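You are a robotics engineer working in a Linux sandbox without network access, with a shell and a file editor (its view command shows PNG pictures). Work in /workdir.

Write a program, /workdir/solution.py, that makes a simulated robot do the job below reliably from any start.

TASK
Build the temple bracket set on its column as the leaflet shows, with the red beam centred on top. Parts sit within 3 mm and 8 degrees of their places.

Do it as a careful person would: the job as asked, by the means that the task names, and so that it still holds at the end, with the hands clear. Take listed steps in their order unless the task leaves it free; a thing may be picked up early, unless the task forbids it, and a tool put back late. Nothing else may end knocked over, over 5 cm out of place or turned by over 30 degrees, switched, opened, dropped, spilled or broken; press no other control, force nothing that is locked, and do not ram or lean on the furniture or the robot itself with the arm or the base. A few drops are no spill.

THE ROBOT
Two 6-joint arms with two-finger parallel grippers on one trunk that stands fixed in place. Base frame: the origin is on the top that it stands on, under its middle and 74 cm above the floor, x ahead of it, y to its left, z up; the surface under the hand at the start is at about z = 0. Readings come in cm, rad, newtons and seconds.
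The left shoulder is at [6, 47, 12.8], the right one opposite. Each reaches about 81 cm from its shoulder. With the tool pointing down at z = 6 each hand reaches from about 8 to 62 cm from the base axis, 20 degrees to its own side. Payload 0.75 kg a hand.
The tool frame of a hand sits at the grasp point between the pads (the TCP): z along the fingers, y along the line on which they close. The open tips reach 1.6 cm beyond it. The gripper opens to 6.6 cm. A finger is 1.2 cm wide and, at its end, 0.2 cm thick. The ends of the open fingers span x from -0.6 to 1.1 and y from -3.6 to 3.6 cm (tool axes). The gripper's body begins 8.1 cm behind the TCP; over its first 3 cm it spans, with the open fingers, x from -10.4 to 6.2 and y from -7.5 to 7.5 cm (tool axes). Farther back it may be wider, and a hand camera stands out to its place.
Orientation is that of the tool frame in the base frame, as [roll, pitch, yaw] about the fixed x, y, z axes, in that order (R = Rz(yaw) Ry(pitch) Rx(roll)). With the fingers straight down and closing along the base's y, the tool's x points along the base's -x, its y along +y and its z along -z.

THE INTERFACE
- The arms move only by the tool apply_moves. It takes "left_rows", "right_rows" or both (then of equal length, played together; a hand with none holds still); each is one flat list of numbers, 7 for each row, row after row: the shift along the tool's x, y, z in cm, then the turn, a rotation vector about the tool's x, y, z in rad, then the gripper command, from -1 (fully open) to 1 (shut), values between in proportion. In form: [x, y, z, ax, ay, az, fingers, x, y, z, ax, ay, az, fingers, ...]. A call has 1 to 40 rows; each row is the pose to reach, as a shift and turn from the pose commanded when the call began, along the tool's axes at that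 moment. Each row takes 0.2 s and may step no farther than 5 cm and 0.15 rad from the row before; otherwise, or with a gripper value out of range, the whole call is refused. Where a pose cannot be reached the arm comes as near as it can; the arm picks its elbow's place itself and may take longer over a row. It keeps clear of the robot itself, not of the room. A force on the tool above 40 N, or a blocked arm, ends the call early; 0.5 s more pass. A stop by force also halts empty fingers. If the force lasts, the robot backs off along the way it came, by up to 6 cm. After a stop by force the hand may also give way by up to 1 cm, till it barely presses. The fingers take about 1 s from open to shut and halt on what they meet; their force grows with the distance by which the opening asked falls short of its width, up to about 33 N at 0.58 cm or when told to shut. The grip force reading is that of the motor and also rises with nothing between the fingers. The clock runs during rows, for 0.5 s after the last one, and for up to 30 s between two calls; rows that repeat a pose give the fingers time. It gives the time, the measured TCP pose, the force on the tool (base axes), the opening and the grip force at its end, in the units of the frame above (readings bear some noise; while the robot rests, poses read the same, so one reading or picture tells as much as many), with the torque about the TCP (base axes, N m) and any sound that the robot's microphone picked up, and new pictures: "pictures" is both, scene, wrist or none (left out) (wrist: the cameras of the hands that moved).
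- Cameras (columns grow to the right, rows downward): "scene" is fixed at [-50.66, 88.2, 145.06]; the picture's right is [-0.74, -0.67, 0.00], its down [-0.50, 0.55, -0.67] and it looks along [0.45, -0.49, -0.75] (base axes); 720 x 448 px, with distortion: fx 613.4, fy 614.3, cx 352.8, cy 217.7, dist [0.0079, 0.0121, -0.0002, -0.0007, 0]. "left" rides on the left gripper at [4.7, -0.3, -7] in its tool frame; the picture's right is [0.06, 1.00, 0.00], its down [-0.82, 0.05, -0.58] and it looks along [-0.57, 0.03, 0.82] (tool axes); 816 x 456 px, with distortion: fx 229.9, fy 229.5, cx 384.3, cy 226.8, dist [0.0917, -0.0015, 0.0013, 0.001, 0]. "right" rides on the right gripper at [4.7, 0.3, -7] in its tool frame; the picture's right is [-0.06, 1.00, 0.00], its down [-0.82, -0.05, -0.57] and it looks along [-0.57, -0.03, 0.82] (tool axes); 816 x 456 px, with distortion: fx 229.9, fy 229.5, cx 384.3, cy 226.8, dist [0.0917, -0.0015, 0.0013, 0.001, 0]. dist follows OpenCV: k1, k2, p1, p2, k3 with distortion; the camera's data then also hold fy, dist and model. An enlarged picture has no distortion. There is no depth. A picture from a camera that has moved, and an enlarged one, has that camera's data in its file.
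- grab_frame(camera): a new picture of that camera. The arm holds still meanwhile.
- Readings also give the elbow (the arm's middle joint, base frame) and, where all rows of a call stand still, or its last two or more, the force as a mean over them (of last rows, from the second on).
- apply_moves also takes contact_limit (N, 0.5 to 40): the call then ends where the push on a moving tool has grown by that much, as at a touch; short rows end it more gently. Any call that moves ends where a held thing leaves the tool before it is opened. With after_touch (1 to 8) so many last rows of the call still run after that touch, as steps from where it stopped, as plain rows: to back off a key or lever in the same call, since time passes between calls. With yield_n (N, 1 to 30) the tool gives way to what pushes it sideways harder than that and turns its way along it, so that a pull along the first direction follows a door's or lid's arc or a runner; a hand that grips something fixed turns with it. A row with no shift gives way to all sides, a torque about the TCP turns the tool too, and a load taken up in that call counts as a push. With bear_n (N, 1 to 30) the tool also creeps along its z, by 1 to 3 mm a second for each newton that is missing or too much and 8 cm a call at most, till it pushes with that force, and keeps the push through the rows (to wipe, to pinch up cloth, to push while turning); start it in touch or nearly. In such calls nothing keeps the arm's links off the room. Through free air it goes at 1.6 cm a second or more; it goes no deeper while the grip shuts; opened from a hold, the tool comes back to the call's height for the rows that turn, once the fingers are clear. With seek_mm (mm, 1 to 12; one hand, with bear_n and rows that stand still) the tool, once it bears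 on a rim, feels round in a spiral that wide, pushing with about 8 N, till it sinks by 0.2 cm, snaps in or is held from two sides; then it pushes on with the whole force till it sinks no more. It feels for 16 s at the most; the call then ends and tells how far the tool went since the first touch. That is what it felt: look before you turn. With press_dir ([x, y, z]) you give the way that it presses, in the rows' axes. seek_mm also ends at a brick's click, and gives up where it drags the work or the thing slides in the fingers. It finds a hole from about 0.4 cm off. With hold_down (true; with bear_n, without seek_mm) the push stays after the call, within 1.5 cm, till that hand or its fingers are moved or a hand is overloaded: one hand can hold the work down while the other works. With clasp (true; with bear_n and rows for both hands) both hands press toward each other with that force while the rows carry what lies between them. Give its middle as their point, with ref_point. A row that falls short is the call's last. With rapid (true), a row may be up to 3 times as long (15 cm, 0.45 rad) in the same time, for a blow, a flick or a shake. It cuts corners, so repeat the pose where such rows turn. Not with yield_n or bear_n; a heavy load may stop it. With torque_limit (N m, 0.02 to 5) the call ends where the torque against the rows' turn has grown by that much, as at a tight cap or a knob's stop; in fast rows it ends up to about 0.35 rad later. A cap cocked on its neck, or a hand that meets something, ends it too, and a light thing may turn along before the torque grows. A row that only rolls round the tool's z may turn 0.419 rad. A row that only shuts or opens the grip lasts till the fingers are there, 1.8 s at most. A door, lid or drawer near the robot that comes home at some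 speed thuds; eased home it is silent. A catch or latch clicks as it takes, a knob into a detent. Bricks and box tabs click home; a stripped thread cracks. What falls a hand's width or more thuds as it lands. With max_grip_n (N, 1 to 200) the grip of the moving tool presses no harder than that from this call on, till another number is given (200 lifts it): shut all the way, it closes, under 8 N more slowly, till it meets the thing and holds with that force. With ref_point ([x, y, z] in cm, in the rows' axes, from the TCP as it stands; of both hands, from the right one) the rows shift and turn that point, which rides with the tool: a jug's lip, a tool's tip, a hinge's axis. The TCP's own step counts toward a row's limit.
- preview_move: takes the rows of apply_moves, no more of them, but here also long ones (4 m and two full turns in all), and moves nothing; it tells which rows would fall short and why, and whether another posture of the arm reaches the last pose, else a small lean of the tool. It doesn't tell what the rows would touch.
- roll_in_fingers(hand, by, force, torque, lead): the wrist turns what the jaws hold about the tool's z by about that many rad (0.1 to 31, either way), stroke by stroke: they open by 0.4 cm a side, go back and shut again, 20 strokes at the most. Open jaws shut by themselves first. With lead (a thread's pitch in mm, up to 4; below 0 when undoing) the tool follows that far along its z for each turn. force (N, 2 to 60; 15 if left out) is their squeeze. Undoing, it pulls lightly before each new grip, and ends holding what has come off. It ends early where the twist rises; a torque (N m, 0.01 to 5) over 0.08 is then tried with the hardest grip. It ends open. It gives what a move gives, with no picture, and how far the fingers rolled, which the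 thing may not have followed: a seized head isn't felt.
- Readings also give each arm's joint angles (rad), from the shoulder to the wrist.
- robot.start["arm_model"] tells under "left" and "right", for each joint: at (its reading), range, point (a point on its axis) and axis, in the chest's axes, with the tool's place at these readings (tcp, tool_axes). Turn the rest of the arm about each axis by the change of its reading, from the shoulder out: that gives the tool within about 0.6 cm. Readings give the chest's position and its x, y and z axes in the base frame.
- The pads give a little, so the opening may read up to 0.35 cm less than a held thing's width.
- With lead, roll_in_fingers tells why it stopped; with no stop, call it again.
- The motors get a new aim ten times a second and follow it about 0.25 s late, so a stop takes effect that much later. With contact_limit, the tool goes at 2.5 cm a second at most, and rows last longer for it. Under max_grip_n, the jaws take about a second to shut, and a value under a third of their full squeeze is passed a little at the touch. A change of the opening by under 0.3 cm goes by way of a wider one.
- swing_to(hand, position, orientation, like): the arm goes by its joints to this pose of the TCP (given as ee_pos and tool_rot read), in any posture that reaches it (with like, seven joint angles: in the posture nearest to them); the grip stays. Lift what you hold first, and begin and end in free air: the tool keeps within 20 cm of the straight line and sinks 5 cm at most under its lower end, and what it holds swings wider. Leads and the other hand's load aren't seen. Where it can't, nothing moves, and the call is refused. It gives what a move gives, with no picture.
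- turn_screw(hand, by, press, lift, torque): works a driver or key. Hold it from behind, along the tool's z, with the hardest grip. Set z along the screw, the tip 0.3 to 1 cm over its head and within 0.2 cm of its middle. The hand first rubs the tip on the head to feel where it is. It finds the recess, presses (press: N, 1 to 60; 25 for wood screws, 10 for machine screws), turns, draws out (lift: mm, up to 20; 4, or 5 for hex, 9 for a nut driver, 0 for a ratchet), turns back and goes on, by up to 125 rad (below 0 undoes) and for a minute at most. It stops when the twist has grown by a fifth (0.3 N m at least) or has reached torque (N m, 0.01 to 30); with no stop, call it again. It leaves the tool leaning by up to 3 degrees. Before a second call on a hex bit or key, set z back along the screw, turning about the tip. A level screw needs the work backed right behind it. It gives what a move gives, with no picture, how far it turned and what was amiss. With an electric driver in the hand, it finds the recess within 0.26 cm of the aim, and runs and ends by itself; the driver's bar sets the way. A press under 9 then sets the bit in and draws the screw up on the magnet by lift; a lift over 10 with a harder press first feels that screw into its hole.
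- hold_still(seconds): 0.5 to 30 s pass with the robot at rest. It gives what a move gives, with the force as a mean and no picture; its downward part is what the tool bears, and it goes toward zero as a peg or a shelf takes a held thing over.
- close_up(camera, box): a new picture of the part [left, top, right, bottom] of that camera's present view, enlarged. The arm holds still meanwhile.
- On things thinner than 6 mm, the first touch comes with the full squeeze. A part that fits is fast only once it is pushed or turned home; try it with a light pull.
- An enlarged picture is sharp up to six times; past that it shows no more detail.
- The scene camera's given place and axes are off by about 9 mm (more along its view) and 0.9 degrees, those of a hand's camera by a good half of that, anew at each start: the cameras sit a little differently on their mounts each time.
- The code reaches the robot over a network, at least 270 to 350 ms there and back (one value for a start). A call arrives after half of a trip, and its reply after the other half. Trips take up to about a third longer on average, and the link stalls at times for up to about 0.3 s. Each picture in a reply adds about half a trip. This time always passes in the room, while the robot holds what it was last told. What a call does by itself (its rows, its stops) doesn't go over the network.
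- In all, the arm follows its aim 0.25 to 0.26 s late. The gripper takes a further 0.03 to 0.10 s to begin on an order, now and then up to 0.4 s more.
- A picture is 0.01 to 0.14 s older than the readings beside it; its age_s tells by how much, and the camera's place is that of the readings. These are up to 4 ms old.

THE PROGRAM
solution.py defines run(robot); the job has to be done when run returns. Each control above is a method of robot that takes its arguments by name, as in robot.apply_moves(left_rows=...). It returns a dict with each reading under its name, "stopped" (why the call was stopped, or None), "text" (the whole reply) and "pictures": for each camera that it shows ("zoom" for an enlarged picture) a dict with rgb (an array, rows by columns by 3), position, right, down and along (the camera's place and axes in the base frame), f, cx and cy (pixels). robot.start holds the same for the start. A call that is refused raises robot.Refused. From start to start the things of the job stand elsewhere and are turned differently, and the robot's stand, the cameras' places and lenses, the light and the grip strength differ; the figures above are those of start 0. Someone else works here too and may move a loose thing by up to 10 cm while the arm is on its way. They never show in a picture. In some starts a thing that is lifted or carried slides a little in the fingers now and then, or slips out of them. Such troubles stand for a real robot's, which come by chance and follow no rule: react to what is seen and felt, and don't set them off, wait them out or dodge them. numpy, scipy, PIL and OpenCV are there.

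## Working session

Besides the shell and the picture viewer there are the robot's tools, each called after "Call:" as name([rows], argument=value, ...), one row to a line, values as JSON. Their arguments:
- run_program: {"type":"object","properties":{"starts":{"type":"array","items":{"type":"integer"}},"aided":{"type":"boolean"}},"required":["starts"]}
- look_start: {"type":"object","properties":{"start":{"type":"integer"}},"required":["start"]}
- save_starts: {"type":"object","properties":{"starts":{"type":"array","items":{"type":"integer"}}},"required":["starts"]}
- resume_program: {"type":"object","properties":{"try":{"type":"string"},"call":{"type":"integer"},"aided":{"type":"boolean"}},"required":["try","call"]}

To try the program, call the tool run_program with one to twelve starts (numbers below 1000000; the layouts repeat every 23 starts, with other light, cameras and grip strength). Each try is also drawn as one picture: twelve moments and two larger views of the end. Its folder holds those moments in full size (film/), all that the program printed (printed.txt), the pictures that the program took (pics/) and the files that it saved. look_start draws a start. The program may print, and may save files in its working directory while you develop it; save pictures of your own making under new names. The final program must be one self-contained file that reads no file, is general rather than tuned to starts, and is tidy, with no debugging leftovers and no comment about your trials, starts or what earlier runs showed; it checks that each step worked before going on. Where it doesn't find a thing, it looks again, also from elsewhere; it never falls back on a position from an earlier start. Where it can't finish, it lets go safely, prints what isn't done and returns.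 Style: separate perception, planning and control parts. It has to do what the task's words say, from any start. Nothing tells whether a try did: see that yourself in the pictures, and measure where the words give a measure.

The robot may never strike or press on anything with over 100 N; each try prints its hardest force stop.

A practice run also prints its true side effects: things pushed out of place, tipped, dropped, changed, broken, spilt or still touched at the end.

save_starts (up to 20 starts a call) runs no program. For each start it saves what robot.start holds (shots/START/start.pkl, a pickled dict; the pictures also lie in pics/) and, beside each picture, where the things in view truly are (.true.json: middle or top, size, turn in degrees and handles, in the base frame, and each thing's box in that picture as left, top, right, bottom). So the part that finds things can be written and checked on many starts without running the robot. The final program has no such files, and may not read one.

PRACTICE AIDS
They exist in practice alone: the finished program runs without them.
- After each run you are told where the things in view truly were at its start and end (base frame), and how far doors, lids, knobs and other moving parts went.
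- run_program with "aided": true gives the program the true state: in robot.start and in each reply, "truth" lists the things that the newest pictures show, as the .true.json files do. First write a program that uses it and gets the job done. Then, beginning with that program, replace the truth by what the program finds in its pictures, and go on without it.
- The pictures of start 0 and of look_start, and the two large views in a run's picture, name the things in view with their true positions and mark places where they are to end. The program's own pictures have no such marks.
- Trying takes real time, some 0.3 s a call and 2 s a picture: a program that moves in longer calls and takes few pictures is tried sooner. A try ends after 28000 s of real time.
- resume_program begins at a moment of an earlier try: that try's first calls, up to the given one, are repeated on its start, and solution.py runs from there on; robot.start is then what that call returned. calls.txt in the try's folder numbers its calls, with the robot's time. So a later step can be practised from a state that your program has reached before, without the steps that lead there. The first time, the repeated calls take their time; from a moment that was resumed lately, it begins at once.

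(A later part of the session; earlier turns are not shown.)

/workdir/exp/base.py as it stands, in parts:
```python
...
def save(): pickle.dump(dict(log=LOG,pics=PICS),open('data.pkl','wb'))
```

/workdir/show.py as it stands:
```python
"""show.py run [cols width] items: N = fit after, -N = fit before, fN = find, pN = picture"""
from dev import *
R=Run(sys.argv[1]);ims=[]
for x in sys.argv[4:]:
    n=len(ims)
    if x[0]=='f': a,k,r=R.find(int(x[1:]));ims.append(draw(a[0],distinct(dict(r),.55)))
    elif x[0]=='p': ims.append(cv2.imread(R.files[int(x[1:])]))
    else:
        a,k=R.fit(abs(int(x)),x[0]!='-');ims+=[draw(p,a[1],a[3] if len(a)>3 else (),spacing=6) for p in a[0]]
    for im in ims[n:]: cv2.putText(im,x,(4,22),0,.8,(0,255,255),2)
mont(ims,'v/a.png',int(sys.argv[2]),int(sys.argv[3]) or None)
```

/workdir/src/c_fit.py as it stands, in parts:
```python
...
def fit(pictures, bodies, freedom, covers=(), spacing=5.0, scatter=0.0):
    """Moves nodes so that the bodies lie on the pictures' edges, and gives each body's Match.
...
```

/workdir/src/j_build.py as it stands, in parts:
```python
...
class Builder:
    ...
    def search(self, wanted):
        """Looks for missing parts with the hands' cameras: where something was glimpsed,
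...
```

```bash
cd /workdir && cat src/d_find.py src/e_room.py src/f_kin.py
```

```text
# ======================================================================
# Perception: finding parts on the table
# ======================================================================

CELL = 0.25
LOOKALIKES = {WOOD: (WOOD, GOLD, PRINT), REDDISH: (REDDISH, RED, PRINT), RED: (RED, REDDISH, PRINT),
              BLACK: (BLACK, STONE, UNSURE, PRINT)}


def colour_maps(picture):
    """For each pixel, how much it looks like wood, reddish wood, red lacquer and something grey."""
    tint = tint_of(cv2.GaussianBlur(picture.rgb, (0, 0), 1))
    sparse = tint[::4, ::4].reshape(-1, 2)
    grey = sparse[(np.abs(sparse) < (0.25, 0.35)).all(1) & (picture.rgb[::4, ::4, 1].ravel() > 35)]
    if len(grey):
        tint = tint - np.median(grey, axis=0)
    strength, hue = length(tint), np.degrees(np.arctan2(tint[..., 1], tint[..., 0]))
    sunlit = burnt_out(picture.rgb) * ramp(tint[..., 1], 0, 0.1)
    return {
        WOOD: np.maximum(ramp(strength, 0.11, 0.21) * ramp(hue, 38, 48) * ramp(hue, 110, 95), sunlit),
        REDDISH: ramp(strength, 0.1, 0.24) * ramp(hue - 45 * np.minimum(strength, 0.7), -27, -17) * ramp(hue, 48, 38),
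        RED: ramp(strength, 0.25, 0.45) * ramp(hue, -20, -10) * ramp(hue, 26, 16),
        ANYTHING: ramp(strength, 0.35, 0.2)}


class TopView:
    """A picture laid flat on a level plane, with the evidence for each material in each cell."""

    def __init__(self, picture, low, high, height=1.2, covers=()):
        self.low, self.height = np.asarray(low, float), height
        self.eye = picture.camera.pose[:3, 3]
        xs, ys = (np.arange(start, end, CELL) for start, end in zip(low, high))
        self.points = np.stack(np.broadcast_arrays(xs[None], ys[:, None], height), -1)
        pixels = picture.project(self.points)
        depth, _, cover = cast(covers, self.eye, self.points.reshape(-1, 3) - self.eye)
        blur = max(0.3 * CELL * picture.focal / length(self.points.mean((0, 1)) - self.eye), 0.3)

        def flat(image):
            return read_pixels(cv2.GaussianBlur(image.astype(np.float32), (0, 0), blur), pixels)

        def clear_of(cells):
            cells = cv2.dilate(cells.reshape(pixels.shape[:2]).astype(np.uint8), np.ones((3, 3)))
            return picture.holds(pixels, 1) & (cells == 0)

        self.seen = clear_of(depth < 1)
        self.evidence = {material: flat(image) for material, image in colour_maps(picture).items()}
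        grey = self.evidence[ANYTHING]
        light = np.log(picture.rgb.mean(-1) + 10)
        self.light = flat(light)
        disc = cv2.getStructuringElement(cv2.MORPH_ELLIPSE, (25, 25))
        plain = cv2.morphologyEx(self.light, cv2.MORPH_OPEN, np.ones((7, 7)))
        dark = grey * ramp(cv2.morphologyEx(plain, cv2.MORPH_CLOSE, disc) - self.light, 0.08, 0.4)
        self.evidence[BLACK] = cv2.morphologyEx(dark, cv2.MORPH_CLOSE, np.ones((7, 7)))  # bridges glare
        grain = flat(np.abs(cv2.GaussianBlur(light, (0, 0), 0.6) - cv2.GaussianBlur(light, (0, 0), 2)))
        self.grain = cv2.medianBlur(grain, 5) * grey
        for material, alikes in LOOKALIKES.items():
            shown = np.maximum(self.evidence[material], 0.25 * ~self.seen)
            self.evidence[material] = np.where(clear_of(np.isin(cover, alikes)), shown, 0.25).astype(np.float32)

    def template(self, shape, frame, material, place):
        """The cells that a material of the shape covers when it stands at the place."""
        half = int((length(shape.high[:2]) + shape.high[2] + 2) / CELL)
        image = np.zeros((2 * half + 1, 2 * half + 1), np.uint8)
        for solid in shape.solids:
            rays = carry(frame, solid.corners) + [*place, 0] - self.eye
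            flat = self.eye[:2] + rays[:, :2] * (self.height - self.eye[2]) / np.minimum(rays[:, 2:], -1)
            corners = cv2.convexHull((((flat - place) / CELL + half) * 16).astype(np.int32))
            cv2.fillConvexPoly(image, corners, int(solid.material == material), shift=4)
        return image

    def score(self, part):
        """How well a part explains the evidence."""
        ray = part.middle - self.eye
        place = (self.eye + ray * (self.height - self.eye[2]) / ray[2])[:2]
        row, column = np.clip((place - self.low)[::-1] / CELL, 0, np.array(self.seen.shape) - 1).astype(int)
        place = self.points[row, column] * (1, 1, 0)
        window = slice(row, row + 1), slice(column, column + 1)
        return self.scores(part.kind, shifted(part.pose, -place), place[:2], window).item()

    def scores(self, kind, frame, place, window):
        """How well the kind, turned as the frame is, explains the evidence around each cell of the window."""
        inside = self.template(kind.shape, frame, kind.material, place)
        ring = cv2.dilate(inside, np.ones((7, 7))) - inside
        kernel = (inside / (inside.sum() + 1) - 0.8 * ring / (ring.sum() + 1)).astype(np.float32)
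        size = len(kernel)
        evidence = np.pad(self.evidence[kind.material], size // 2)
        rows, columns = window
        return cv2.matchTemplate(evidence[rows.start:rows.stop + size - 1, columns.start:columns.stop + size - 1],
                                 kernel, cv2.TM_CCORR)

    def guesses(self, kind, limit):
        """Scores and poses, best first, at which a part of this kind may lie."""
        best, yaws = np.zeros(self.seen.shape, np.float32), np.zeros(self.seen.shape)
        solid = cv2.blur(self.evidence[kind.material], (5, 5)) > 0.45
        tile = int(max(0.4 * length(self.points.mean((0, 1)) - self.eye), 8) / CELL)
        count = 1 if kind is COLUMN else int(kind.period * max(length(kind.shape.high[:2]), 3.9))
        for top, left in itertools.product(*(range(0, size, tile) for size in best.shape)):
            window = slice(top, min(top + tile, best.shape[0])), slice(left, min(left + tile, best.shape[1]))
            if not solid[window].any() and kind is not COLUMN:
                continue
            place = self.points[window].mean((0, 1))[:2]
            for yaw in np.arange(count) * kind.period / count:
                scores = self.scores(kind, upright(0, 0, 0, yaw), place, window)
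                yaws[window][scores > best[window]] = yaw
                best[window] = np.maximum(best[window], scores)
        peaks = np.argwhere((best == cv2.dilate(best, np.ones((11, 11)))) & (best > 0.25))
        peaks = sorted(map(tuple, peaks), key=lambda cell: -best[cell])[:limit]
        return [(best[cell], upright(*self.points[cell][:2], 0, yaws[cell])) for cell in peaks]


def foot_yaw(picture, column, covers):
    """The direction of the long side of the column's speckled foot, and how clearly it shows."""
    centre = column.pose[:2, 3]
    view = TopView(picture, centre - 12, centre + 12, FOOT[2] - 0.4, covers)
    usable = view.seen & (cv2.erode(view.evidence[ANYTHING], np.ones((5, 5))) > 0.5)
    offsets, grain = view.points[usable][:, :2] - centre, view.grain[usable]
    yaws, scores = np.radians(np.arange(0, 180, 2)), []
    for yaw in yaws:
        beyond = (np.abs(offsets @ rot_z(yaw)[:2, :2]) - FOOT[:2]).max(1)
        inside, around = grain[beyond < 0], grain[(beyond > 0) & (beyond < 3)]
        inside, around = inside.sum() / (len(inside) + 50), around.sum() / (len(around) + 1)
        scores.append((inside - around) / (inside + around + 1e-6))
    return yaws[np.argmax(scores)], max(scores)


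def trim_share(picture, part, maps, covers):
    """The share of a part's pegs, tenon or caps in view that show in their colour."""
    trims = [solid for solid in part.shape.solids if solid.material not in (part.kind.material, STONE)]
    if not trims:
        return 1.0
    eye = picture.camera.pose[:3, 3]
    spots = carry(part.pose, [solid.centre + (0.8 if solid.material == GOLD else 0.1) * UP for solid in trims])
    pixels = picture.project(spots)
    shown = picture.holds(pixels, 2) & (cast([part, *covers], eye, spots - eye)[2] == trims[0].material)
    if not shown.any():
        return 0.7
    around = pixels[shown] + np.array(cuboid((-1, 0, 1), (-1, 0, 1), [0]))[:, None, :2]
    pale = np.maximum(read_pixels(maps[WOOD], around), burnt_out(read_pixels(picture.rgb, around)))
    return ramp(pale.max(0), 0.1, 0.6).mean()


SLIDE = np.array([0.4, 0.4, 0, 0, 0, 0.1])


def trim_shift(picture, part, maps, covers):
    """How far a long part must slide lengthwise for its pegs or caps to show."""
    shifts = np.arange(-4, 4.1, 0.25)
    shares = [trim_share(picture, Part(part.kind, part.pose @ pose((shift, 0, 0))), maps, covers) for shift in shifts]
    return shifts[np.argmax(uniform_filter1d(shares, 3) + shares - 0.03 * np.abs(shifts))]


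def core_points(part):
    half = part.shape.high[0] - 1
    return carry(part.pose, [(x, 0, 1.28) for x in np.linspace(-half, half, int(2 * half) + 2)])


def share_in_view(picture, part, covers):
    eye, points = picture.camera.pose[:3, 3], core_points(part)
    return np.mean(picture.holds(picture.project(points)) & (cast(covers, eye, points - eye)[0] > 1))


def appraise(picture, part, match, maps, covers):
    """A fitted part's merit beside other poses of its kind, and how sure it is."""
    details = ramp(match.folds, -0.1, 0.45) if part.kind.material == WOOD else trim_share(picture, part, maps, covers)
    shown = ramp(match.samples, 5, 20) * ramp(share_in_view(picture, part, covers), -1.5, 1)
    return match.border + (match.folds if part.kind.material == WOOD else 0.3 * details), shown * details * match.border


def examine(picture, kind, frame, rest, doubt, maps, covers):
    """Refines a guess. Gives its merit, how sure it is and the part; doubt is the camera's likely error."""
    stand = Body(None, frame)
    part = Part(kind, rest, stand)
    freedom = {stand: SLIDE + doubt}
    weight = 1.0
    if kind is COLUMN:
        fit([picture], [part], {stand: 2 * SLIDE + doubt}, covers, 3)
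        yaw, clearness = foot_yaw(picture, part, covers)
        stand.local = upright(*stand.local[:2, 3], 0, yaw)
        weight = ramp(clearness, 0, 0.15)
    match = fit([picture], [part], freedom, covers, 3)[part]
    if kind is not COLUMN and match.border > 0.3 and trim_share(picture, part, maps, covers) < 0.8:
        stand.local = stand.local @ pose((trim_shift(picture, part, maps, covers), 0, 0))
        match = fit([picture], [part], freedom, covers, 3)[part]
    merit, sureness = appraise(picture, part, match, maps, covers)
    plausible = ramp(stand.pose[2, 3], -5, -1.2)  # too large a shape fits by sinking into the table
    eye = picture.camera.pose[:3, 3]
    ray = carry(stand.pose, 1.5 * UP) - eye
    stand.local = upright(*(eye + ray * (1.5 - eye[2]) / ray[2])[:2], 0, yaw_of(stand.pose))
    part.attach(None)
    return plausible * merit, plausible * weight * sureness, part


def identify(picture, kind, frame, *setting):
    """The part that best explains a guess, standing or fallen over, and how sure it is."""
    def best(turns, falls):
        return max((examine(picture, kind, frame @ upright(0, 0, 0, turn), resting(kind.shape, rot(fall)), *setting)
                    for turn in turns for fall in falls), key=lambda option: option[0])

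    merit, sureness, part = best((0, np.pi / 2) if kind is SMALL_BLOCK else (0,), [(0, 0, 0)])
    if kind.falls and merit > 0.35 and sureness < 0.95:
        other = best(np.arange(0, 6, np.pi / 4 if kind.material == WOOD else np.pi), kind.falls)
        if other[0] > merit + 0.05:
            merit, sureness, part = other
    return part, sureness


def overlap(first, second):
    return second.shape.distance(carry(inverse(second.pose), core_points(first)), 1).min() < 0.4


def find_parts(picture, kinds, low, high, doubt=0.0, covers=(), hints=()):
    """Parts of the given kinds that may lie in a stretch of the table, each with how sure it is.
    Glare can hide a part's colour, so the poses of the hints are examined in any case."""
    view = TopView(picture, low, high, covers=covers)
    setting = doubt, colour_maps(picture), covers
    found = {}
    for hint, aside in itertools.product(hints, (0, -1, 1, -2, 2)):
        frame = upright(*hint.middle[:2], 0, yaw_of(hint.pose))
        rest = inverse(frame) @ hint.pose
        _, sureness, part = examine(picture, hint.kind, frame @ pose((0, aside, 0)), rest, *setting)
        found[part] = sureness
    for kind in kinds:
        for score, frame in view.guesses(kind, 12 if kind is SMALL_BLOCK else 4):
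            if not any(sureness > 0.9 and overlap(Part(kind, frame), other) for other, sureness in found.items()):
                part, sureness = identify(picture, kind, frame, *setting)
                found[part] = max(sureness * ramp(score, 0, 0.35), 0.5 * score)
    return found


def tumbled(kind, frame, view, count):
    """Parts in random poses near a guess, as they may have come to lie against or on top of others."""
    half = kind.shape.high[0]
    heights = view.height + RANDOM.uniform(-1.5, 2.5, count)
    if kind.material == WOOD:
        rotations = Rotation.from_quat(RANDOM.normal(size=(count, 4)))
    else:
        on_end = RANDOM.random(count) < 0.4
        pitches = np.where(on_end, RANDOM.uniform(-1.2, 1.2, count), RANDOM.normal(0, 0.2, count))
        heights = np.where(on_end, half * np.abs(np.sin(pitches)) + RANDOM.uniform(0, 3, count), heights)
        sight = np.cross(frame[:3, 0], carry(frame, view.height * UP) - view.eye) @ frame[:3, :3]
        in_line = np.arcsin(np.clip(np.tan(pitches) * sight[2] / sight[1], -1, 1))  # keeps its direction in the picture
        yaws = yaw_of(frame) + in_line + RANDOM.normal(0, 0.06, count)
        rotations = Rotation.from_euler("ZYX", np.c_[yaws, pitches, RANDOM.uniform(-np.pi, np.pi, count)])
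    rays = carry(frame, RANDOM.normal((0, 0, view.height), (0.25 * half, 0.5, 0), (count, 3))) - view.eye
    middles = view.eye + rays * (heights[:, None] - view.eye[2]) / rays[:, 2:]
    return [Part(kind, pose(middle, rotation) @ pose(-kind.shape.middle))
            for middle, rotation in zip(middles, rotations.as_matrix())]


def jostled(part):
    """The part in a pose close by, and often rolled over, which hardly changes its outline."""
    half, middle = part.shape.high[0], part.shape.middle
    turn = rot(RANDOM.normal(0, 0.5 / half, 3)) @ rot_x(RANDOM.normal(0, RANDOM.choice((0.2, 3))))
    return Part(part.kind, part.pose @ pose(middle + RANDOM.normal(0, (0.12 * half, 0.3, 0.3)), turn) @ pose(-middle))


def find_askew(pictures, kind, centre, covers):
    """Parts of a kind, turned any way, that may lie around a point, each with how sure it is.
    The first picture gives the guesses; the others tell how far from its camera they lie."""
    views = [TopView(picture, centre[:2] - 18, centre[:2] + 18, centre[2], covers) for picture in pictures]
    maps, found = colour_maps(pictures[0]), {}

    def score(part):
        return np.mean([view.score(part) for view in views])

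    def refine(part, scatter):
        sigma = np.r_[0.1 * kind.shape.high[0] + 0.2, 0.4, 0.4, 0.2, [0.4 / max(kind.shape.high[0], 2)] * 2]
        part = Part(kind, part.local)
        match = fit(pictures, [part], {part: sigma}, covers, scatter=scatter)[part]
        merit, sureness = appraise(pictures[0], part, match, maps, covers)
        return merit * ramp(match.samples, 0, 20) + score(part), sureness, part

    for _, frame in views[0].guesses(kind, 2):
        parts = sorted(tumbled(kind, frame, views[0], 5000), key=score)
        for _ in range(3 * (kind.material != WOOD)):
            parts = sorted(parts[-200:] + [jostled(part) for part in parts[-200:] * 5], key=score)
        options = [refine(part, 0) for part in parts[-200:]]
        for count, tries in ((30, 2), (10, 4), (4, 6)):
            options = sorted(options, key=lambda option: option[0])[-count:]
            options += [refine(part, attempt > 0) for _, _, part in options for attempt in range(tries)]
        _, sureness, part = max(options, key=lambda option: option[0])
        found[part] = sureness
    return found


def distinct(found, least):
    """The surest of the found parts that do not overlap each other."""
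    kept = []
    for part in sorted(found, key=found.get, reverse=True):
        if found[part] > least and not any(overlap(part, other) for other in kept):
            kept.append(part)
    return kept


# ======================================================================
# Perception: the room
# ======================================================================

LEAFLET_WIDTH, LEAFLET_DEPTH = 42, 19.5
NEAREST_WALL = -56.0  # to the right, where it would touch the robot's base
WALL = block((0, 30), (-150, 150), (-1, 150))
CLUTTER = block((22, 70), (3, 80), (0, 13))


def line_contrast(picture, heading, levels, along, most_slant):
    """For lines on the table at several levels along a heading, and at several slants
    (in degrees): the step in colour over each line, at each point along it."""
    slants = np.radians(np.arange(-most_slant, most_slant + 0.1, 0.5))
    image = np.log(cv2.GaussianBlur(picture.rgb, (0, 0), 0.8) + 10)
    steps = []
    for slant in slants:
        level = levels[:, None] + np.tan(slant) * (along - along.mean())
        points = np.stack(np.broadcast_arrays(level, along, 0.0), -1)
        beyond, before = (picture.project((points + (shift, 0, 0)) @ rot_z(heading).T) for shift in (0.5, -0.5))
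        steps.append((read_pixels(image, beyond) - read_pixels(image, before)) * picture.holds(beyond)[..., None])
    return slants, np.array(steps)


def side_wall(y, slant=0.0):
    return Body(WALL, upright(45, y, 0, -np.pi / 2 - slant))


def find_wall(picture, nearest, covers):
    """The wall to the right. If none shows past the covers, it is taken to be as near as it may be."""
    levels, along = np.arange(-nearest, 95, CELL), np.arange(20, 71)
    slants, steps = line_contrast(picture, -np.pi / 2, levels, along, 2.5)
    eye = picture.camera.pose[:3, 3]
    hidden = cast(covers, eye, np.array(cuboid(along, -levels, [0])) - eye)[0].reshape(len(along), -1).T < 1
    shown = cv2.dilate(hidden.astype(np.uint8), np.ones((17, 5))) == 0
    contrast = length(median_filter(steps, (1, 1, 11, 1)))
    scores = np.zeros(contrast.shape[:2])
    for level in np.flatnonzero(shown.sum(1) >= 15):
        scores[:, level] = np.quantile(contrast[:, level, shown[level]], 0.3, axis=-1)
    best = scores.max(0)
    clear = (best == maximum_filter1d(best, 13)) & (best > max(0.7 * best.max(), 0.06))
    first = np.argmax(clear)
    return side_wall(-levels[first], slants[scores[:, first].argmax()] * clear.any())


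def find_leaflet(picture):
    """The leaflet's stand, from the bright edge at its foot."""
    levels, along = np.arange(44, 66, CELL), np.arange(-70, 40)
    slants, steps = line_contrast(picture, 0, levels, along, 7)
    scores = uniform_filter1d(np.clip(steps.min(-1), 0, 0.7), LEAFLET_WIDTH, mode="constant")
    slant, level, middle = np.unravel_index(scores.argmax(), scores.shape)
    x = levels[level] + np.tan(slants[slant]) * (along[middle] - along.mean())
    half = LEAFLET_WIDTH / 2 + 1
    stand = [(back, y, z) for back, z in [(0, 0), (16, 26.5), (LEAFLET_DEPTH, 0)] for y in (-half, half)]
    return Body(Shape([Solid(stand, PRINT)]), upright(x, along[middle] - 0.5, 0, -slants[slant]))


# ======================================================================
# Planning: kinematics
# ======================================================================

SIDES = ("left", "right")
SHOULDER = {"left": np.array([6, 47, 12.8]), "right": np.array([6, -47, 12.8])}
JOINT_SIGNS = {"left": np.array([-1, 1, 1, -1, 1, -1]), "right": np.ones(6)}
UPPER_ARM, FOREARM, HAND, BEND = 30.585, 30.0, 19.97, 0.196
LOWEST = np.array([-3.0, -1.7, 0.1, -2.9, 0.15, -2.95])
HIGHEST = np.array([3.0, 1.17, 3.0, 2.9, 2.12, 2.95])
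FULL_OPENING = 6.6
DOWN = np.diag([-1.0, 1.0, -1.0])


def links(side, joints):
    """Elbows, wrists and tool poses for rows of joint angles."""
    waist, shoulder, elbow = np.transpose(joints)[:3]
    upper = Rotation.from_euler("ZY", np.c_[waist, shoulder + BEND])
    fore = Rotation.from_euler("ZY", np.c_[waist, shoulder + elbow])
    hand = (fore * Rotation.from_euler("ZYZ", np.asarray(joints)[:, 3:])).as_matrix()
    elbows = SHOULDER[side] + upper.apply(UPPER_ARM * UP)
    wrists = elbows + fore.apply(FOREARM * UP)
    tools = np.tile(np.eye(4), (len(hand), 1, 1))
    tools[:, :3, :3], tools[:, :3, 3] = hand, wrists + HAND * hand[:, :, 2]
    return elbows, wrists, tools


def tool_at(side, joints):
    return links(side, [joints])[2][0]


def stretch(side, tool):
    """Distance from the shoulder to the wrist."""
    return length(tool[:3, 3] - HAND * tool[:3, 2] - SHOULDER[side])


def joints_for(side, tool, longest=UPPER_ARM + FOREARM - 1e-3):
    """Joint angles for a tool pose, elbow up. Beyond its longest stretch, the arm stops short of it."""
    wrist = tool[:3, 3] - HAND * tool[:3, 2] - SHOULDER[side]
    span = np.clip(length(wrist), 1, longest)
    lift = np.arccos((UPPER_ARM ** 2 + span ** 2 - FOREARM ** 2) / (2 * UPPER_ARM * span))
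    fold = np.arccos((UPPER_ARM ** 2 + FOREARM ** 2 - span ** 2) / (2 * UPPER_ARM * FOREARM))
    waist = np.arctan2(wrist[1], wrist[0])
    shoulder = np.arctan2(length(wrist[:2]), wrist[2]) - lift - BEND
    elbow = np.pi - fold + BEND
    rest = (rot_z(waist) @ rot_y(shoulder + elbow)).T @ tool[:3, :3]
    return np.array([waist, shoulder, elbow, np.arctan2(rest[1, 2], rest[0, 2]),
                     np.arccos(np.clip(rest[2, 2], -1, 1)), np.arctan2(rest[2, 1], -rest[2, 0])])
```

```bash
cd /workdir && cat src/g_plan.py
```

```text
# ======================================================================
# Planning: clearance and paths
# ======================================================================

TABLE = Body(block((-50, 150), (-200, 200), (-20, 0)))
MAST = Body(Shape([Solid(round_taper([(5.5, 0), (5, 6)])),
                   Solid([(x - 0.26 * (z - 6), y, z) for x, y, z in round_taper([(3.5, 6), (3, 60)])]),
                   Solid(cuboid((-17, -8), (-5, 5), (64, 71)) + cuboid((-16, -11), (-2, 2), [58]))]))
BASE_SHAPE = Shape([Solid(round_taper([(10.5, 0), (10.5, 1.5)])), Solid(round_taper([(7, 0), (7, 8), (5.5, 16)]))])
BERTH_SHAPE = Shape([Solid(round_taper([(13, 0), (13, 5)])), Solid(round_taper([(10.5, 6), (5.5, 15)]))])
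BASES = [Body(BASE_SHAPE, pose(SHOULDER[side] * (1, 1, 0))) for side in SIDES]
BERTHS = [Body(BERTH_SHAPE, base.pose) for base in BASES]  # within these the robot may refuse to go
HAND_SHAPE = Shape([Solid(cuboid(*box)) for box in HAND_BOXES])
LINK_SHAPE = block((-3.2, 3.2), (-4.2, 4.2), (-2, 33))


def grid(box, spacing):
    return cuboid(*(np.linspace(low, high, int((high - low) / spacing) + 2) for low, high in box))


HAND_POINTS = np.array([point for box in HAND_BOXES for point in grid(box, 3.2)])


def finger_points(opening):
    sections = [(1.6, -0.3, 0.8, 0.2), (0.7, -0.55, 0.9, 0.55), (-0.2, -0.87, 1.07, 0.97),
                (-1.5, -1.4, 1.4, 1.55), (-3, -2.1, 2.1, 2.1), (-5, -2.9, 2.9, 2.3)]
    return np.array([(x, side * (opening / 2 + y), z) for z, back, front, outer in sections
                     for x in (back, front) for y in (0, outer) for side in (-1, 1)])


def link_bodies(side, joints):
    """The upper arm and the forearm."""
    waist = rot_z(joints[0])
    return [Body(LINK_SHAPE, pose(SHOULDER[side], waist @ rot_y(joints[1] + BEND))),
            Body(LINK_SHAPE, pose(links(side, [joints])[0][0], waist @ rot_y(joints[1] + joints[2])))]


def carry_all(frames, points):
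    frames = np.asarray(frames)
    return points @ frames[:, :3, :3].transpose(0, 2, 1) + frames[:, None, :3, 3]


def clearance(points, obstacles, limit=4.0):
    flat = points.reshape(-1, 3)
    result = np.full(len(flat), limit)
    extent = cuboid(*((axis.min(), axis.max()) for axis in flat.T))
    for body in obstacles:
        into_body = inverse(body.pose)
        corners = carry(into_body, extent)
        if (corners.min(0) < body.shape.high + limit).all() and (corners.max(0) > body.shape.low - limit).all():
            result = np.minimum(result, body.shape.distance(carry(into_body, flat), limit))
    return result.reshape(points.shape[:-1])


def arm_clearance(side, joints, spots, obstacles):
    """For rows of joint angles: the clearance of spots on the hand, then of the forearm and the upper arm."""
    elbows, wrists, _ = links(side, joints)
    upper = (elbows - SHOULDER[side])[:, None] / UPPER_ARM
    from_shoulder = spots - SHOULDER[side]
    beside = from_shoulder - upper * np.clip((from_shoulder * upper).sum(-1, keepdims=True), 0, UPPER_ARM)
    forearm = elbows[:, None] + np.linspace(0, 1, 7)[:, None] * (wrists - elbows)[:, None]
    bends = SHOULDER[side] + Rotation.from_euler("ZY", np.asarray(joints)[:, :2]).apply(UPPER_ARM * UP)
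    return np.c_[np.minimum(clearance(spots, obstacles), length(beside) - 2.5),
                 clearance(forearm, obstacles, 8.0).min(1) - 4, clearance(bends, obstacles, 10.0) - 6]


def densify(path, step):
    """Joint angles along a path, no more than the step apart."""
    return np.concatenate([path[:1]] + [np.linspace(start, end, int(np.abs(end - start).max() / step) + 2)[1:]
                                        for start, end in zip(path, path[1:])])


def detour(side, start, goal, share, boldness):
    """A random posture above the way from start to goal."""
    shares = np.clip(share + RANDOM.normal(0, 0.5 * boldness * RANDOM.random(), 6), -0.2, 1.2)
    joints = start + shares * (goal - start)
    tool = shifted(tool_at(side, joints), [*RANDOM.normal(0, 4 * boldness, 2), RANDOM.uniform(0, 22)])
    outward = rot_z(joints[0])[:, 0]
    for _ in range(30):
        tool = shifted(tool, -outward * (stretch(side, tool) > 57.5))
    return np.clip(np.r_[joints_for(side, tool)[:5], joints[5]], LOWEST, HIGHEST)


def find_path(arm, goal, obstacles):
    """Joint angles that lead to the goal well clear of everything, or None."""
    start, error, points = arm.joints, arm.error, arm.outline_points()
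    marks = np.r_[points, [-HAND * UP] * 2]  # the wrist stands for the two links

    def spots_and_gaps(joints):
        spots = carry_all([moved(reading, error) for reading in links(arm.side, joints)[2]], marks)
        return spots, arm_clearance(arm.side, joints, spots[:, :-2], obstacles)

    ends, end_gaps = spots_and_gaps([start, goal])

    def shortfall(joints):
        spots, gaps = spots_and_gaps(joints)
        needed = np.minimum(0.75 * end_gaps, end_gaps - 0.2)[:, None] + 0.12 * length(spots - ends[:, None])
        return (np.minimum(needed.min(0), 3.5) - gaps).max()

    def effort(path):
        return length(np.diff(path, axis=0) * (1.6, 1.6, 1.2, 1, 1, 0.8)).sum()

    least, best = 1.5, None
    for boldness in np.linspace(0.2, 2.4, 12):
        paths = [np.array([start, detour(arm.side, start, goal, 0.1, boldness),
                           detour(arm.side, start, goal, 0.9, boldness), goal]) for _ in range(24)]
        for path in sorted([np.array([start, goal])] + paths, key=effort):
            lack = shortfall(densify(path, 0.3))
            if lack < least:
                lack = shortfall(densify(path, 0.05))
            if lack <= 0:
                return path
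            if lack < least:
                least, best = lack, path
    return best


# ======================================================================
# Planning: grasps, seats and places to pass a part on
# ======================================================================

PAD = np.array([0.25, 0, 1.0])  # the middle of the pads' grip, in the tool's frame
HOPELESS = 100.0


class Setback(Exception):
    """Something did not go as planned; the job goes on from what is seen then."""


@dataclass(eq=False)
class Grasp:
    tool: np.ndarray  # in the part's frame
    width: float
    cost: float
    builds: bool  # whether the camera sees enough of the joint to build with it

    @property
    def opening(self):
        """How far the fingers are open on their way around the part."""
        return min(self.width + 1.4, FULL_OPENING)


def grasps_of(kind):
    """Grips are (turn of the hand, place between the pads, width, cost, fit for building)."""
    if kind is SMALL_BLOCK:
        by_one_ear = [(0, (0, aside, 2.15), 0.59, 10, False) for aside in (-1.255, 1.255)]
        grips = [(0, (0, 0, 1.6), 3.1, 0, True), (np.pi / 2, (0, 0, 1), 3.1, 4, True)] + by_one_ear
    elif kind is LARGE_BLOCK:
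        grips = [(turn, (0, 0, 1.6), 5.7, 0, True) for turn in (0, np.pi / 2)]
    else:
        building = {SHORT_REDDISH: [(2.1, 2.15, 0.3), (4.0, 1.7, 0)], SHORT_BLACK: [(2.1, 2.15, 0), (4.0, 1.7, 0.3)],
                    LONG_REDDISH: [(2.3, 1.6, 0)], LONG_BLACK: [(2.5, 1.7, 0), (3.4, 1.8, 0.3)],
                    BEAM: [(2.8, 1.2, 0)]}[kind]
        grips = [(0, (along, 0, height), 1.8, cost, True) for along, height, cost in building]
        grips += [(0, (along, 0, 1.3 if kind is BEAM else 1.6), 1.8, (along / 4) ** 2, False)
                  for along in (-6.5, -4, -2.2, 4.5, 6.5) if abs(along) < kind.shape.high[0] - 2.4]
    best_lean = {LARGE_BLOCK: -0.45, SMALL_BLOCK: -0.1}.get(kind, 0)  # lets the camera see under a block
    return [Grasp(upright(0, 0, 0, turn + flip) @ pose(place, rot_y(lean) @ DOWN) @ pose(-PAD),
                  width, cost + ((lean - best_lean) / 0.4) ** 2, builds)
            for turn, place, width, cost, builds in grips
            for flip in (0, np.pi) for lean in np.radians(np.arange(-50, 51, 10))]


def righting_grasps_of(kind):
    """Grips on a part that has fallen over. A block is taken with the hand leaning toward its top,
    so that leaning the other way rights it. A long part is taken by whichever faces stand upright."""
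    if kind.material == WOOD:
        height, width = 1.6 if kind is LARGE_BLOCK else 1.15, 2 * kind.shape.high[1]
        return [Grasp(upright(0, 0, height, turn) @ pose(rotation=rot_y(lean) @ DOWN) @ pose(-PAD),
                      width, 15 * abs(lean), False)
                for turn in np.arange(4) * np.pi / 2 for lean in np.radians(np.arange(-175, 181, 5))]
    height = min(kind.shape.high[2], ARM_HEIGHT)
    return [Grasp(upright(0, 0, height / 2, flip) @ pose((along, 0, 0), rot_x(roll) @ rot_y(lean) @ DOWN)
                  @ pose(-PAD - (0, 0, 0.1)), height if roll else 1.8, (lean / 0.4) ** 2, False)
            for flip in (0, np.pi) for along in (-2.8, 2.8) for roll in (-np.pi / 2, 0, np.pi / 2)
            for lean in np.radians(np.arange(-40, 41, 10))]


GRASPS = {kind: grasps_of(kind) for kind in KINDS if kind is not COLUMN}
RIGHTING_GRASPS = {kind: righting_grasps_of(kind) for kind in GRASPS}


def grasps_at(kind, frame):
    return (RIGHTING_GRASPS if fallen(frame) else GRASPS)[kind]


def way_out(tool, rise):
    """The poses through which a hand leaves a part: up along the pads' faces, then back."""
    upward = UP - tool[2, 1] * tool[:3, 1]
    raised = shifted(tool, rise * upward)
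    return raised, shifted(raised @ pose((0, 0, -5)), upward)


def pose_costs(arm, tools, openings, obstacles, rise):
    """How awkward each tool pose is, with the way out of it."""
    readings = [moved(tool, -error) for tool, error in zip(tools, arm.errors_at(tools))]
    spans = np.array([stretch(arm.side, shifted(reading, rise * UP)) for reading in readings])
    costs = HOPELESS + np.maximum(spans - 56, 0)
    possible = (spans < 59.6) & (np.array(tools)[:, 2, 2] < -0.5)
    for opening in set(openings):
        chosen = np.flatnonzero(possible & (np.array(openings) == opening))
        if not chosen.size:
            continue
        truly, as_read = ([frame for index in chosen for frame in (poses[index], *way_out(poses[index], rise))]
                          for poses in (tools, readings))
        joints = np.array([joints_for(arm.side, reading) for reading in as_read])
        room = np.minimum(joints - LOWEST, HIGHEST - joints).reshape(len(chosen), -1).min(1)
        points = np.r_[finger_points(opening), HAND_POINTS]
        doubt = np.minimum(0.1 + 0.075 * np.r_[length(points - (0, 0, 1.6)), HAND, HAND], 1)
        gaps = arm_clearance(arm.side, joints, carry_all(truly, points), obstacles) / doubt
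        gap = gaps.reshape(len(chosen), -1).min(1)
        berth = clearance(carry_all(readings, points)[chosen], BERTHS).min(1)
        costs[chosen] = (4 * ramp(spans[chosen], 56, 59.6) ** 2 + 5 * ramp(room, 0.15, 0) ** 2
                         + 12 * ramp(gap, 3, 0) ** 3 + 12 * ramp(berth, 1, -2) + 20 * ramp(room, 0, -0.3)
                         + HOPELESS * ((room < 0) | (gap < 0) | (berth < -2)))
    return costs


def pick_options(arm, kind, frame, obstacles, rolls=(0,)):
    """For each grasp: the cost of taking the part with it, and the tool's pose for that.

    Beside a wall the hand may come in rolled; the part then mostly rights itself between the pads.
    """
    grasps = grasps_at(kind, frame)
    tools = [frame @ grasp.tool @ pose(PAD, rot_x(roll)) @ pose(-PAD) for roll in rolls for grasp in grasps]
    openings = [grasp.opening - 0.2 for grasp in grasps] * len(rolls)
    costs = pose_costs(arm, tools, openings, obstacles, 2.5).reshape(len(rolls), -1)
    costs += 14 * np.abs(rolls)[:, None] + [grasp.cost for grasp in grasps]
    return costs.min(0), [tools[roll * len(grasps) + index] for index, roll in enumerate(costs.argmin(0))]


def place_costs(arm, kind, frame, grasps, obstacles, rise):
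    """Costs of setting a part down, for each of the alike poses and each grasp."""
    tools = [target @ grasp.tool for target in alike_poses(kind, frame) for grasp in grasps]
    openings = [grasp.width + 0.6 for grasp in grasps] * (len(tools) // len(grasps))
    return pose_costs(arm, tools, openings, obstacles, rise).reshape(-1, len(grasps))


def hand_end(grasp):
    """Toward which end of a long part the hand holds it: 1 or -1."""
    return np.sign(carry(grasp.tool, PAD)[0])


def lap_course(end, height):
    """A black arm's pose over its seat on the way in: shifted and tilted toward the end in the hand."""
    along = np.interp(height, (0.4, 0.95, 1.0, 2.3), (0, -0.06, 0.22, 0.43))
    return pose((end * along, 0, height), rot_y(0.12 * end * ramp(height, 0.3, 1.0)))


def building_costs(arm, step, seat, grasps, obstacles, headroom):
    """Costs of building a part in, for each of the alike poses and each grasp."""
    costs = place_costs(arm, step.kind, seat, grasps, obstacles, step.entry + headroom)
    if step.kind.material == BLACK:
        entering = [replace(grasp, tool=lap_course(hand_end(grasp), step.entry) @ grasp.tool) for grasp in grasps]
        costs = np.maximum(costs, place_costs(arm, step.kind, seat, entering, obstacles, headroom))
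    return costs


def viewpoint(arms, point, obstacles, covers):
    """An arm, and a pose from which its camera sees a point past the covers."""
    options = []
    spots = point + np.array(cuboid((-1.5, 1.5), (-1.5, 1.5), [0.5]))
    for arm in arms:
        heading = np.arctan2(*(point - SHOULDER[arm.side])[1::-1])
        whims = RANDOM.normal(size=(500, 4)) * np.linspace(0, 1.6, 500)[:, None]
        tools = [pose(point, rot_z(heading) @ rot([0.3 * aside, 0.5 * outward, 0]) @ rot_z(spin) @ DOWN)
                 @ pose((2, 0, min(4 * nearer - 17, -9))) for aside, outward, spin, nearer in whims]
        costs = (whims ** 2).sum(1) + pose_costs(arm, tools, [FULL_OPENING] * len(tools), obstacles, 0)
        costs += 50 * ramp(clearance(carry_all(tools, arm.outline_points()), obstacles, 7.0).min(1), 7, 0) ** 2
        for index in np.argsort(costs)[:150]:
            eye = carry(tools[index], arm.camera.local[:3, 3])
            options.append((costs[index] + 20 * np.mean(cast(covers, eye, spots - eye)[0] < 1), arm, tools[index]))
    return min(options, key=lambda option: option[0])


def seat_of(step, built):
    """Where a step's part fits the parts built so far as they really sit."""
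    def implied(number):
        return built[number].pose @ inverse(STEPS[number].place) @ step.place

    nominal = implied(0)
    offset = offset_from(implied(step.base), nominal)
    if step.kind is SMALL_BLOCK:
        return moved(nominal, np.r_[nominal[:3, :3] @ offset[:3], 0, 0, offset[5]])
    if step.across:
        along = np.array([(inverse(step.place) @ STEPS[number].place)[0, 3] for number in step.across])
        aside = np.array([offset_from(built[number].pose, nominal)[1] for number in step.across])
        offset[1] = aside.mean()
        offset[5] = (along @ aside + offset[5]) / (along @ along + 1)
    if step.along:
        offset[0] = np.mean([offset_from(built[number].pose, nominal)[0] for number in step.along])
    return nominal @ upright(*offset[:3], offset[5] - np.clip(offset[5], -0.003, 0.003))


@dataclass
class Move:
    """A part is taken by an arm. If there is a spot, it is to be set down there."""
    cost: float
    arm: object
    part: Part
    grasp: Grasp
    tool: np.ndarray  # in the part's frame, as the hand comes in
    spot: np.ndarray = None
    uses: int = 0  # how often the hand has tried to go on with this grip


class Planner:
    """Chooses how a part gets to its seat, given what stands where."""

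    def __init__(self, arms, fixed, parts, step, seat):
        self.arms, self.fixed, self.parts, self.kind = arms, fixed, parts, step.kind
        self.centre = (seat @ inverse(step.place))[:2, 3]
        grasps = GRASPS[self.kind]
        unfit = np.array([HOPELESS * (not grasp.builds) for grasp in grasps])
        self.building = {arm: building_costs(arm, step, seat, grasps, fixed, 2).min(0) + unfit for arm in arms}

    def around(self, part):
        return self.fixed + [other for other in self.parts if other is not part]

    def plan(self, parts, whim):
        """The best move for any one of the parts. The whim stirs the costs, to try other ways."""
        parts = [part for part in parts if fallen(part.pose)] or parts
        takings = {}
        for part, arm in itertools.product(parts, self.arms):
            costs, tools = pick_options(arm, self.kind, part.pose, self.around(part))
            if 4 < costs.min() < 1.3 * HOPELESS:
                costs, tools = pick_options(arm, self.kind, part.pose, self.around(part), (0, -0.17, 0.17, -0.34, 0.34))
            if len(parts) > 1:  # those in the way go first
                costs += 10 * ramp(length(part.pose[:2, 3] - self.centre), 10, 22)
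            takings[part, arm] = costs + whim * RANDOM.random(len(costs)), tools
        best = min((self.cheapest(part, arm, *taking, self.further(arm, part.pose))
                    for (part, arm), taking in takings.items()), key=lambda move: move.cost)
        floor = min(costs.min() for costs, _ in takings.values()) + min(map(min, self.building.values()))
        if best.cost < floor + 6:
            return best
        part = min(takings, key=lambda key: takings[key][0].min())[0]
        for relay in self.relays(part, {arm: takings[part, arm] for arm in self.arms}, whim):
            best = min(best, relay, key=lambda move: move.cost)
            if best.cost < floor + 4:
                break
        return best

    def cheapest(self, part, arm, costs, tools, further, spot=None):
        grasps, index = grasps_at(self.kind, part.pose), np.argmin(costs + further)
        while costs[index] < HOPELESS and arm.refuses(tools[index], grasps[index].opening):
            costs[index] += HOPELESS
            index = np.argmin(costs + further)
        return Move((costs + further)[index], arm, part, grasps[index], inverse(part.pose) @ tools[index], spot)

    def further(self, arm, frame):
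        return 0 if fallen(frame) else self.building[arm]

    def onward(self, spot, around):
        """The cost of going on with a part that has been set down at a spot."""
        return min((pick_options(arm, self.kind, spot, around)[0] + self.further(arm, spot)).min() for arm in self.arms)

    def relays(self, part, takings, whim):
        """Moves to free spots from which the part can be built in."""
        around = self.around(part)
        givers = [arm for arm, (costs, _) in takings.items() if costs.min() < HOPELESS]
        for crowding, spot in self.free_spots(around, givers) if givers else []:
            onward = self.onward(spot, around)
            for arm in givers if onward < HOPELESS else []:
                setting = place_costs(arm, self.kind, spot, GRASPS[self.kind], around, 4).min(0)
                yield self.cheapest(part, arm, *takings[arm],
                                    setting + onward + crowding + 3 + whim * RANDOM.random(), spot)

    def spot_for_held(self, arm):
        """Where the part in a hand is best set down, as nearly upright as the hand can lean."""
        hanging = DOWN @ arm.held.local[:3, :3]
        axis = np.cross(hanging[:, 2], UP)
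        tilt = np.arctan2(length(axis), hanging[2, 2])
        righting = min(tilt, 0.7) if self.kind.material == WOOD else tilt * (not arm.holds_sideways())
        righted = resting(self.kind.shape, rot(axis * righting / (length(axis) + 1e-9)) @ hanging)
        as_held = pose(rotation=hanging)
        as_held[2, 3] = 0.5 - carry(as_held @ inverse(arm.held.local), arm.outline_points())[:, 2].min()
        around = self.around(arm.held)
        for rest in (righted, as_held):
            options = [(crowding + place_costs(arm, self.kind, spot, [arm.grasp()], around, 4).min(), spot)
                       for crowding, stand in self.free_spots(around, [arm])
                       for spot in (stand @ rest, stand @ upright(0, 0, 0, np.pi) @ rest)]
            options = sorted((option for option in options if option[0] < HOPELESS), key=lambda option: option[0])
            if options:
                return min(options[:16],
                           key=lambda option: option[0] + 0.5 * min(self.onward(option[1], around), HOPELESS))[1]
        raise Setback(f"there is no place to set the {self.kind.name} down")

    def handover(self, giver):
        """A pose in the air for a part held sideways, and the move by which the other hand takes it there."""
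        part, taker = giver.held, next(arm for arm in self.arms if arm is not giver)
        frames = [upright(*RANDOM.uniform((12, -12, 7, 0), (46, 12, 30, 2 * np.pi)))
                  @ pose(rotation=rot_x(RANDOM.choice((-1, 1)) * RANDOM.uniform(0.7, 0.87))) for _ in range(1200)]
        frames = [frame for frame in frames if frame[:2, 2] @ SHOULDER[taker.side][:2] > 22]
        tools = [frame @ inverse(part.local) for frame in frames]
        costs = pose_costs(giver, tools, [FULL_OPENING] * len(tools), self.around(part), 3)
        costs += 0.1 * np.array(frames)[:, 2, 3]
        costs += HOPELESS * (clearance(carry_all(tools, giver.outline_points()), self.around(part)).min(1) < 3)
        grasps = [grasp for grasp in GRASPS[self.kind] if not grasp.builds]
        options = []
        for index in np.argsort(costs)[:25]:
            hand = [Body(body.shape, tools[index] @ inverse(giver.tool.pose) @ body.pose)
                    for body in (giver.tool, *giver.fingers)]
            taking = pose_costs(taker, [frames[index] @ grasp.tool for grasp in grasps], [4.0] * len(grasps),
                                self.around(part) + hand, 3) + [grasp.cost for grasp in grasps]
            grasp = grasps[taking.argmin()]
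            options.append((frames[index], Move(costs[index] + taking.min(), taker, part, grasp, grasp.tool)))
        return min(options, key=lambda option: option[1].cost)

    def free_spots(self, around, givers, count=30):
        """Varied poses on the table, with room around them and near to a giver and a builder."""
        shape = self.kind.shape
        spots = np.array([upright(x, y, 0, yaw) for x in np.arange(8, 54, 2.5) for y in np.arange(-45, 25, 2.5)
                          for yaw in np.arange(0, self.kind.period - 0.01, np.pi / 12)])
        footprint = np.array(grid([*zip(shape.low[:2], shape.high[:2]), (1.5, 1.5)], 2.5))[::2]
        gaps = clearance(carry_all(spots, footprint), [body for body in around if body is not TABLE]).min(1)
        crowding = 4 * ramp(gaps, 4, 1) ** 2 + HOPELESS * (gaps < 1.2)

        def strain(arm):
            away = spots[:, :2, 3] - SHOULDER[arm.side][:2]
            lengthwise = np.abs((away * spots[:, :2, 0]).sum(1)) / length(away)
            return (np.maximum(length(away) - 47 - 6 * lengthwise, 0) / 5) ** 2 + 4 * ramp(length(away), 32, 18)

        rank = (crowding + np.min([strain(arm) for arm in givers], axis=0)
                + np.min([strain(arm) + self.building[arm].min() for arm in self.arms], axis=0))
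        order = np.argsort(rank + RANDOM.random(len(rank)))[:count]
        return [(crowding[index], spots[index]) for index in order if rank[index] < HOPELESS]
```

```bash
cd /workdir && cat > /tmp/q.py <<'E'
import glob,re,numpy as np,collections
rows=[]
for d in sorted(glob.glob('runs/0[34]*')):
    try: L=open(d+'/log.txt').read().split('\n')
    except: continue
    last=None
    for l in L:
        m=re.search(r' fit(\d+) p (\d+) (\d+) (.*) [\d.]+s',l)
        if m: last=m
        m=re.search(r'INSPECT (\d+)',l)
        if m and last:
            it=re.findall(r'(\w+) (\d+):([\d.]+)',last.group(4))
            for i,(n,s,b) in enumerate(it): rows.append((float(b),int(s),n,i,int(m.group(1)),d[5:],last.group(1)))
print(len(rows))
for n in ('sb','lb','sra','sba','lra','lba','rb','c'):
    b=np.array([r[0] for r in rows if r[2]==n and r[1]>=20])
    print(n,len(b),np.percentile(b,[0,0.1,1,5,50]).round(2), np.percentile([r[1] for r in rows if r[2]==n],[0,1,5,50]))
for r in sorted(r for r in rows if r[1]>=20 and r[2]=='sb')[:25]: print(r)
E
python3 /tmp/q.py
```

```text
6538
sb 2649 [0.   0.38 0.55 0.69 0.9 ] [ 1. 15. 27. 72.]
lb 821 [0.45 0.51 0.68 0.74 0.88] [ 5. 28. 33. 98.]
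sra 675 [0.37 0.52 0.67 0.78 0.92] [ 1.  3. 13. 61.]
sba 644 [0.13 0.43 0.68 0.77 0.9 ] [ 3.  6. 16. 65.]
lra 372 [0.66 0.67 0.72 0.8  0.92] [  4.    18.08  33.   157.5 ]
lba 315 [0.55 0.58 0.7  0.87 0.96] [ 34.    42.28  64.4  163.  ]
rb 63 [0.91 0.91 0.92 0.93 0.98] [201.  210.3 227.2 294. ]
c 820 [0.55 0.57 0.67 0.76 0.87] [  4.   47.   92.3 199. ]
(0.0, 24, 'sb', 4, 11, '036_start169', '406')
(0.0, 42, 'sb', 5, 12, '036_start178', '483')
(0.37, 29, 'sb', 4, 11, '043_start244', '374')
(0.38, 24, 'sb', 5, 11, '037_start122', '336')
(0.42, 67, 'sb', 5, 6, '038_start74', '187')
(0.45, 24, 'sb', 4, 9, '038_start149', '337')
(0.46, 24, 'sb', 5, 9, '037_start122', '282')
(0.48, 66, 'sb', 4, 10, '043_start238', '266')
(0.49, 22, 'sb', 5, 11, '038_start76', '333')
(0.49, 24, 'sb', 4, 11, '040_start213', '329')
(0.5, 35, 'sb', 10, 12, '036_start178', '483')
(0.5, 56, 'sb', 4, 10, '040_start213', '296')
(0.5, 76, 'sb', 5, 12, '040_start213', '381')
(0.51, 22, 'sb', 5, 11, '043_start244', '374')
(0.51, 26, 'sb', 4, 11, '039_start211', '318')
(0.51, 28, 'sb', 4, 12, '038_start149', '419')
(0.51, 34, 'sb', 7, 12, '043_start234', '366')
(0.51, 42, 'sb', 4, 5, '039_start201', '206')
(0.51, 43, 'sb', 5, 11, '040_start213', '329')
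(0.52, 29, 'sb', 4, 11, '038_start149', '379')
(0.52, 30, 'sb', 4, 11, '043_start238', '298')
(0.52, 37, 'sb', 4, 11, '043_start239', '331')
(0.53, 29, 'sb', 5, 13, '040_start220', '365')
(0.53, 67, 'sb', 4, 11, '043_start236', '356')
(0.53, 97, 'sb', 6, 9, '036_start169', '345')
```

```bash
cd /workdir && python3 st.py 036 | cut -c1-330; for r in 037 038 039 040; do python3 st.py $r | cut -c1-260 | grep -v "13r+ END\|13l+ END"; done; ls runs/036_start169; cat runs/036_start169/printed.txt | tail -5; cat runs/036_start178/printed.txt | tail -5
```

```text
036_start108 L 1r+ 2l+ 3r [c141 SLIP] L T90 HO T41 sd 3r++ 4r+ 5r+ 6r+ 7r+ 8l+ 9r [c490 SLIP] L A26(0.97) T10 sd 9r++ 10r+ 11r+ 12r+ 13r+ END 1061.2 c798 cpu221
036_start109 L5 1l+ 2l+ sd 3r+-++ 4r+ 5r+ [c339 moved] [c348 nosight] [c354 moved] L 6r+ 7r+ 8l+ sd 9r++ 10r+ 11r+ 12r+ 13r+ END 1025.3 c798 cpu202
036_start124 L 1r+ 2r+ [c122 SLIP] L 3l++ 4r+ 5r+ 6r+ 7r+ sd [c357 SLIP] L 8r [c382 SLIP] L T90 HO T45 sd 8r+ [c473 notright] 8r+ sd 9r+-++ 10r+ 11r+ 12r+ 13r+ END 1139.8 c852 cpu178
036_start126 L2 [c31 SLIP] L 1l+ 2r+ 3l++ 4r+ 5r+ 6r+ 7r+ 8r+ 9l++ 10r+ 11r+ 12r+ 13r+ END 880.6 c664 cpu133
036_start133 L 1r+ 2r+ 3r++ 4r+ 5r+ 6r+ 7r+ sd 8r+ sd 9r++ 10r+ 11r+ 12r+ 13r+ END 862.6 c721 cpu94
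036_start134 L6 sd 1r+ 2r+ 3r++ 4r+ 5r+ 6r+ 7r+ sd 8r+ [c482 SLIP] L sd 9r++ 10r+ 11l+ 12r+ 13r+ END 1031.1 c785 cpu195
036_start169 L9 1r+ 2r+ 3l++ 4r+ 5r+ 6r+ 7r+ sd 8r+ 9l++ 10r+ sd 11l+ 12r+ 13r+ END 988.7 c703 cpu175
036_start178 L12 1l+ 2l+ sd 3r++ 4r+ 5r+ 6r+ 7r+ 8l+ sd 9r+-++ 10r+ 11l+ 12r-+ 13r+ END 1112.7 c856 cpu211
037_start149 L2 1l+ 2r+ 3l++- [c301 unclear] 3l [c307 unclear] sd [c318 moved] [c324 nosight] [c330 moved] L A17(1.00) T11 3r [c360 unclear] 3r [c364 unclear] sd 3r [c390 unclear] 3r [c394 unclear] sd 3r [c420 unclear] sd END 715.6 c429 cpu216
039_start205 L3 1r+ 2l+ 3r++ 4r+ 5r+ 6r+ 7r+ sd 8r+ sd 9r++ [c542 the right arm was stopped: stopped in row 14 (right hand): t] [c543 the right arm was stopped: stopped in row 2 (right hand): th] 10r+ 11r+ [c617 the right arm was stopped: stopped in row 11 (ri
040_start212 L 1r+ 2l+ 3r++ 4r+ 5r--- [c381 unclear] 5r [c387 unclear] sd [c388 there is no place to set the small block down] sd [c389 there is no place to set the small block down] sd [c390 there is no place to set the small block down] sd [c391 there is no 
calls.txt
dev.pkl
film
film.png
log.txt
pics
printed.txt
solution.py
```

```bash
cd /workdir && grep -n "fit483 \|fit482 " runs/036_start178/log.txt; grep -n "fit406 " runs/036_start169/log.txt; python3 show.py 036_start178 2 700 483 && cp v/a.png v/b.png && python3 show.py 036_start169 2 700 406; python3 -c "
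from PIL import Image
a,b=Image.open('v/a.png'),Image.open('v/b.png');c=Image.new('RGB',(max(a.width,b.width),a.height+b.height));c.paste(b,(0,0));c.paste(a,(0,b.height));c.save('v/c.png');print(c.size)"
```

```text
752:1055.9 c813  fit482 p 284 c 106:0.84 lb 37:0.91 sra 22:0.67 sba 11:0.38 sb 26:0.71 sb 43:0.00 sb 36:0.58 lra 44:1.00 lba 38:0.47 sb 35:0.48 sb 64:0.86 sb 0:0.00 0.1s
753:1055.9 c813  fit483 p 283 284 c 107:0.86 lb 39:0.91 sra 19:0.94 sba 10:0.35 sb 35:0.71 sb 42:0.00 sb 36:0.69 sb 45:1.00 lra 87:1.00 lba 37:0.55 sb 35:0.50 sb 66:0.85 sb 69:0.94 0.4s
626: 875.1 c619  fit406 p 219 220 c 100:0.78 lb 37:0.70 sra 53:0.67 sba 21:0.13 sb 24:0.00 sb 39:0.83 sb 35:0.76 sb 50:0.83 lra 146:0.83 lba 87:0.68 sb 99:0.83 sb 59:0.90 0.4s
(1400, 874)
```

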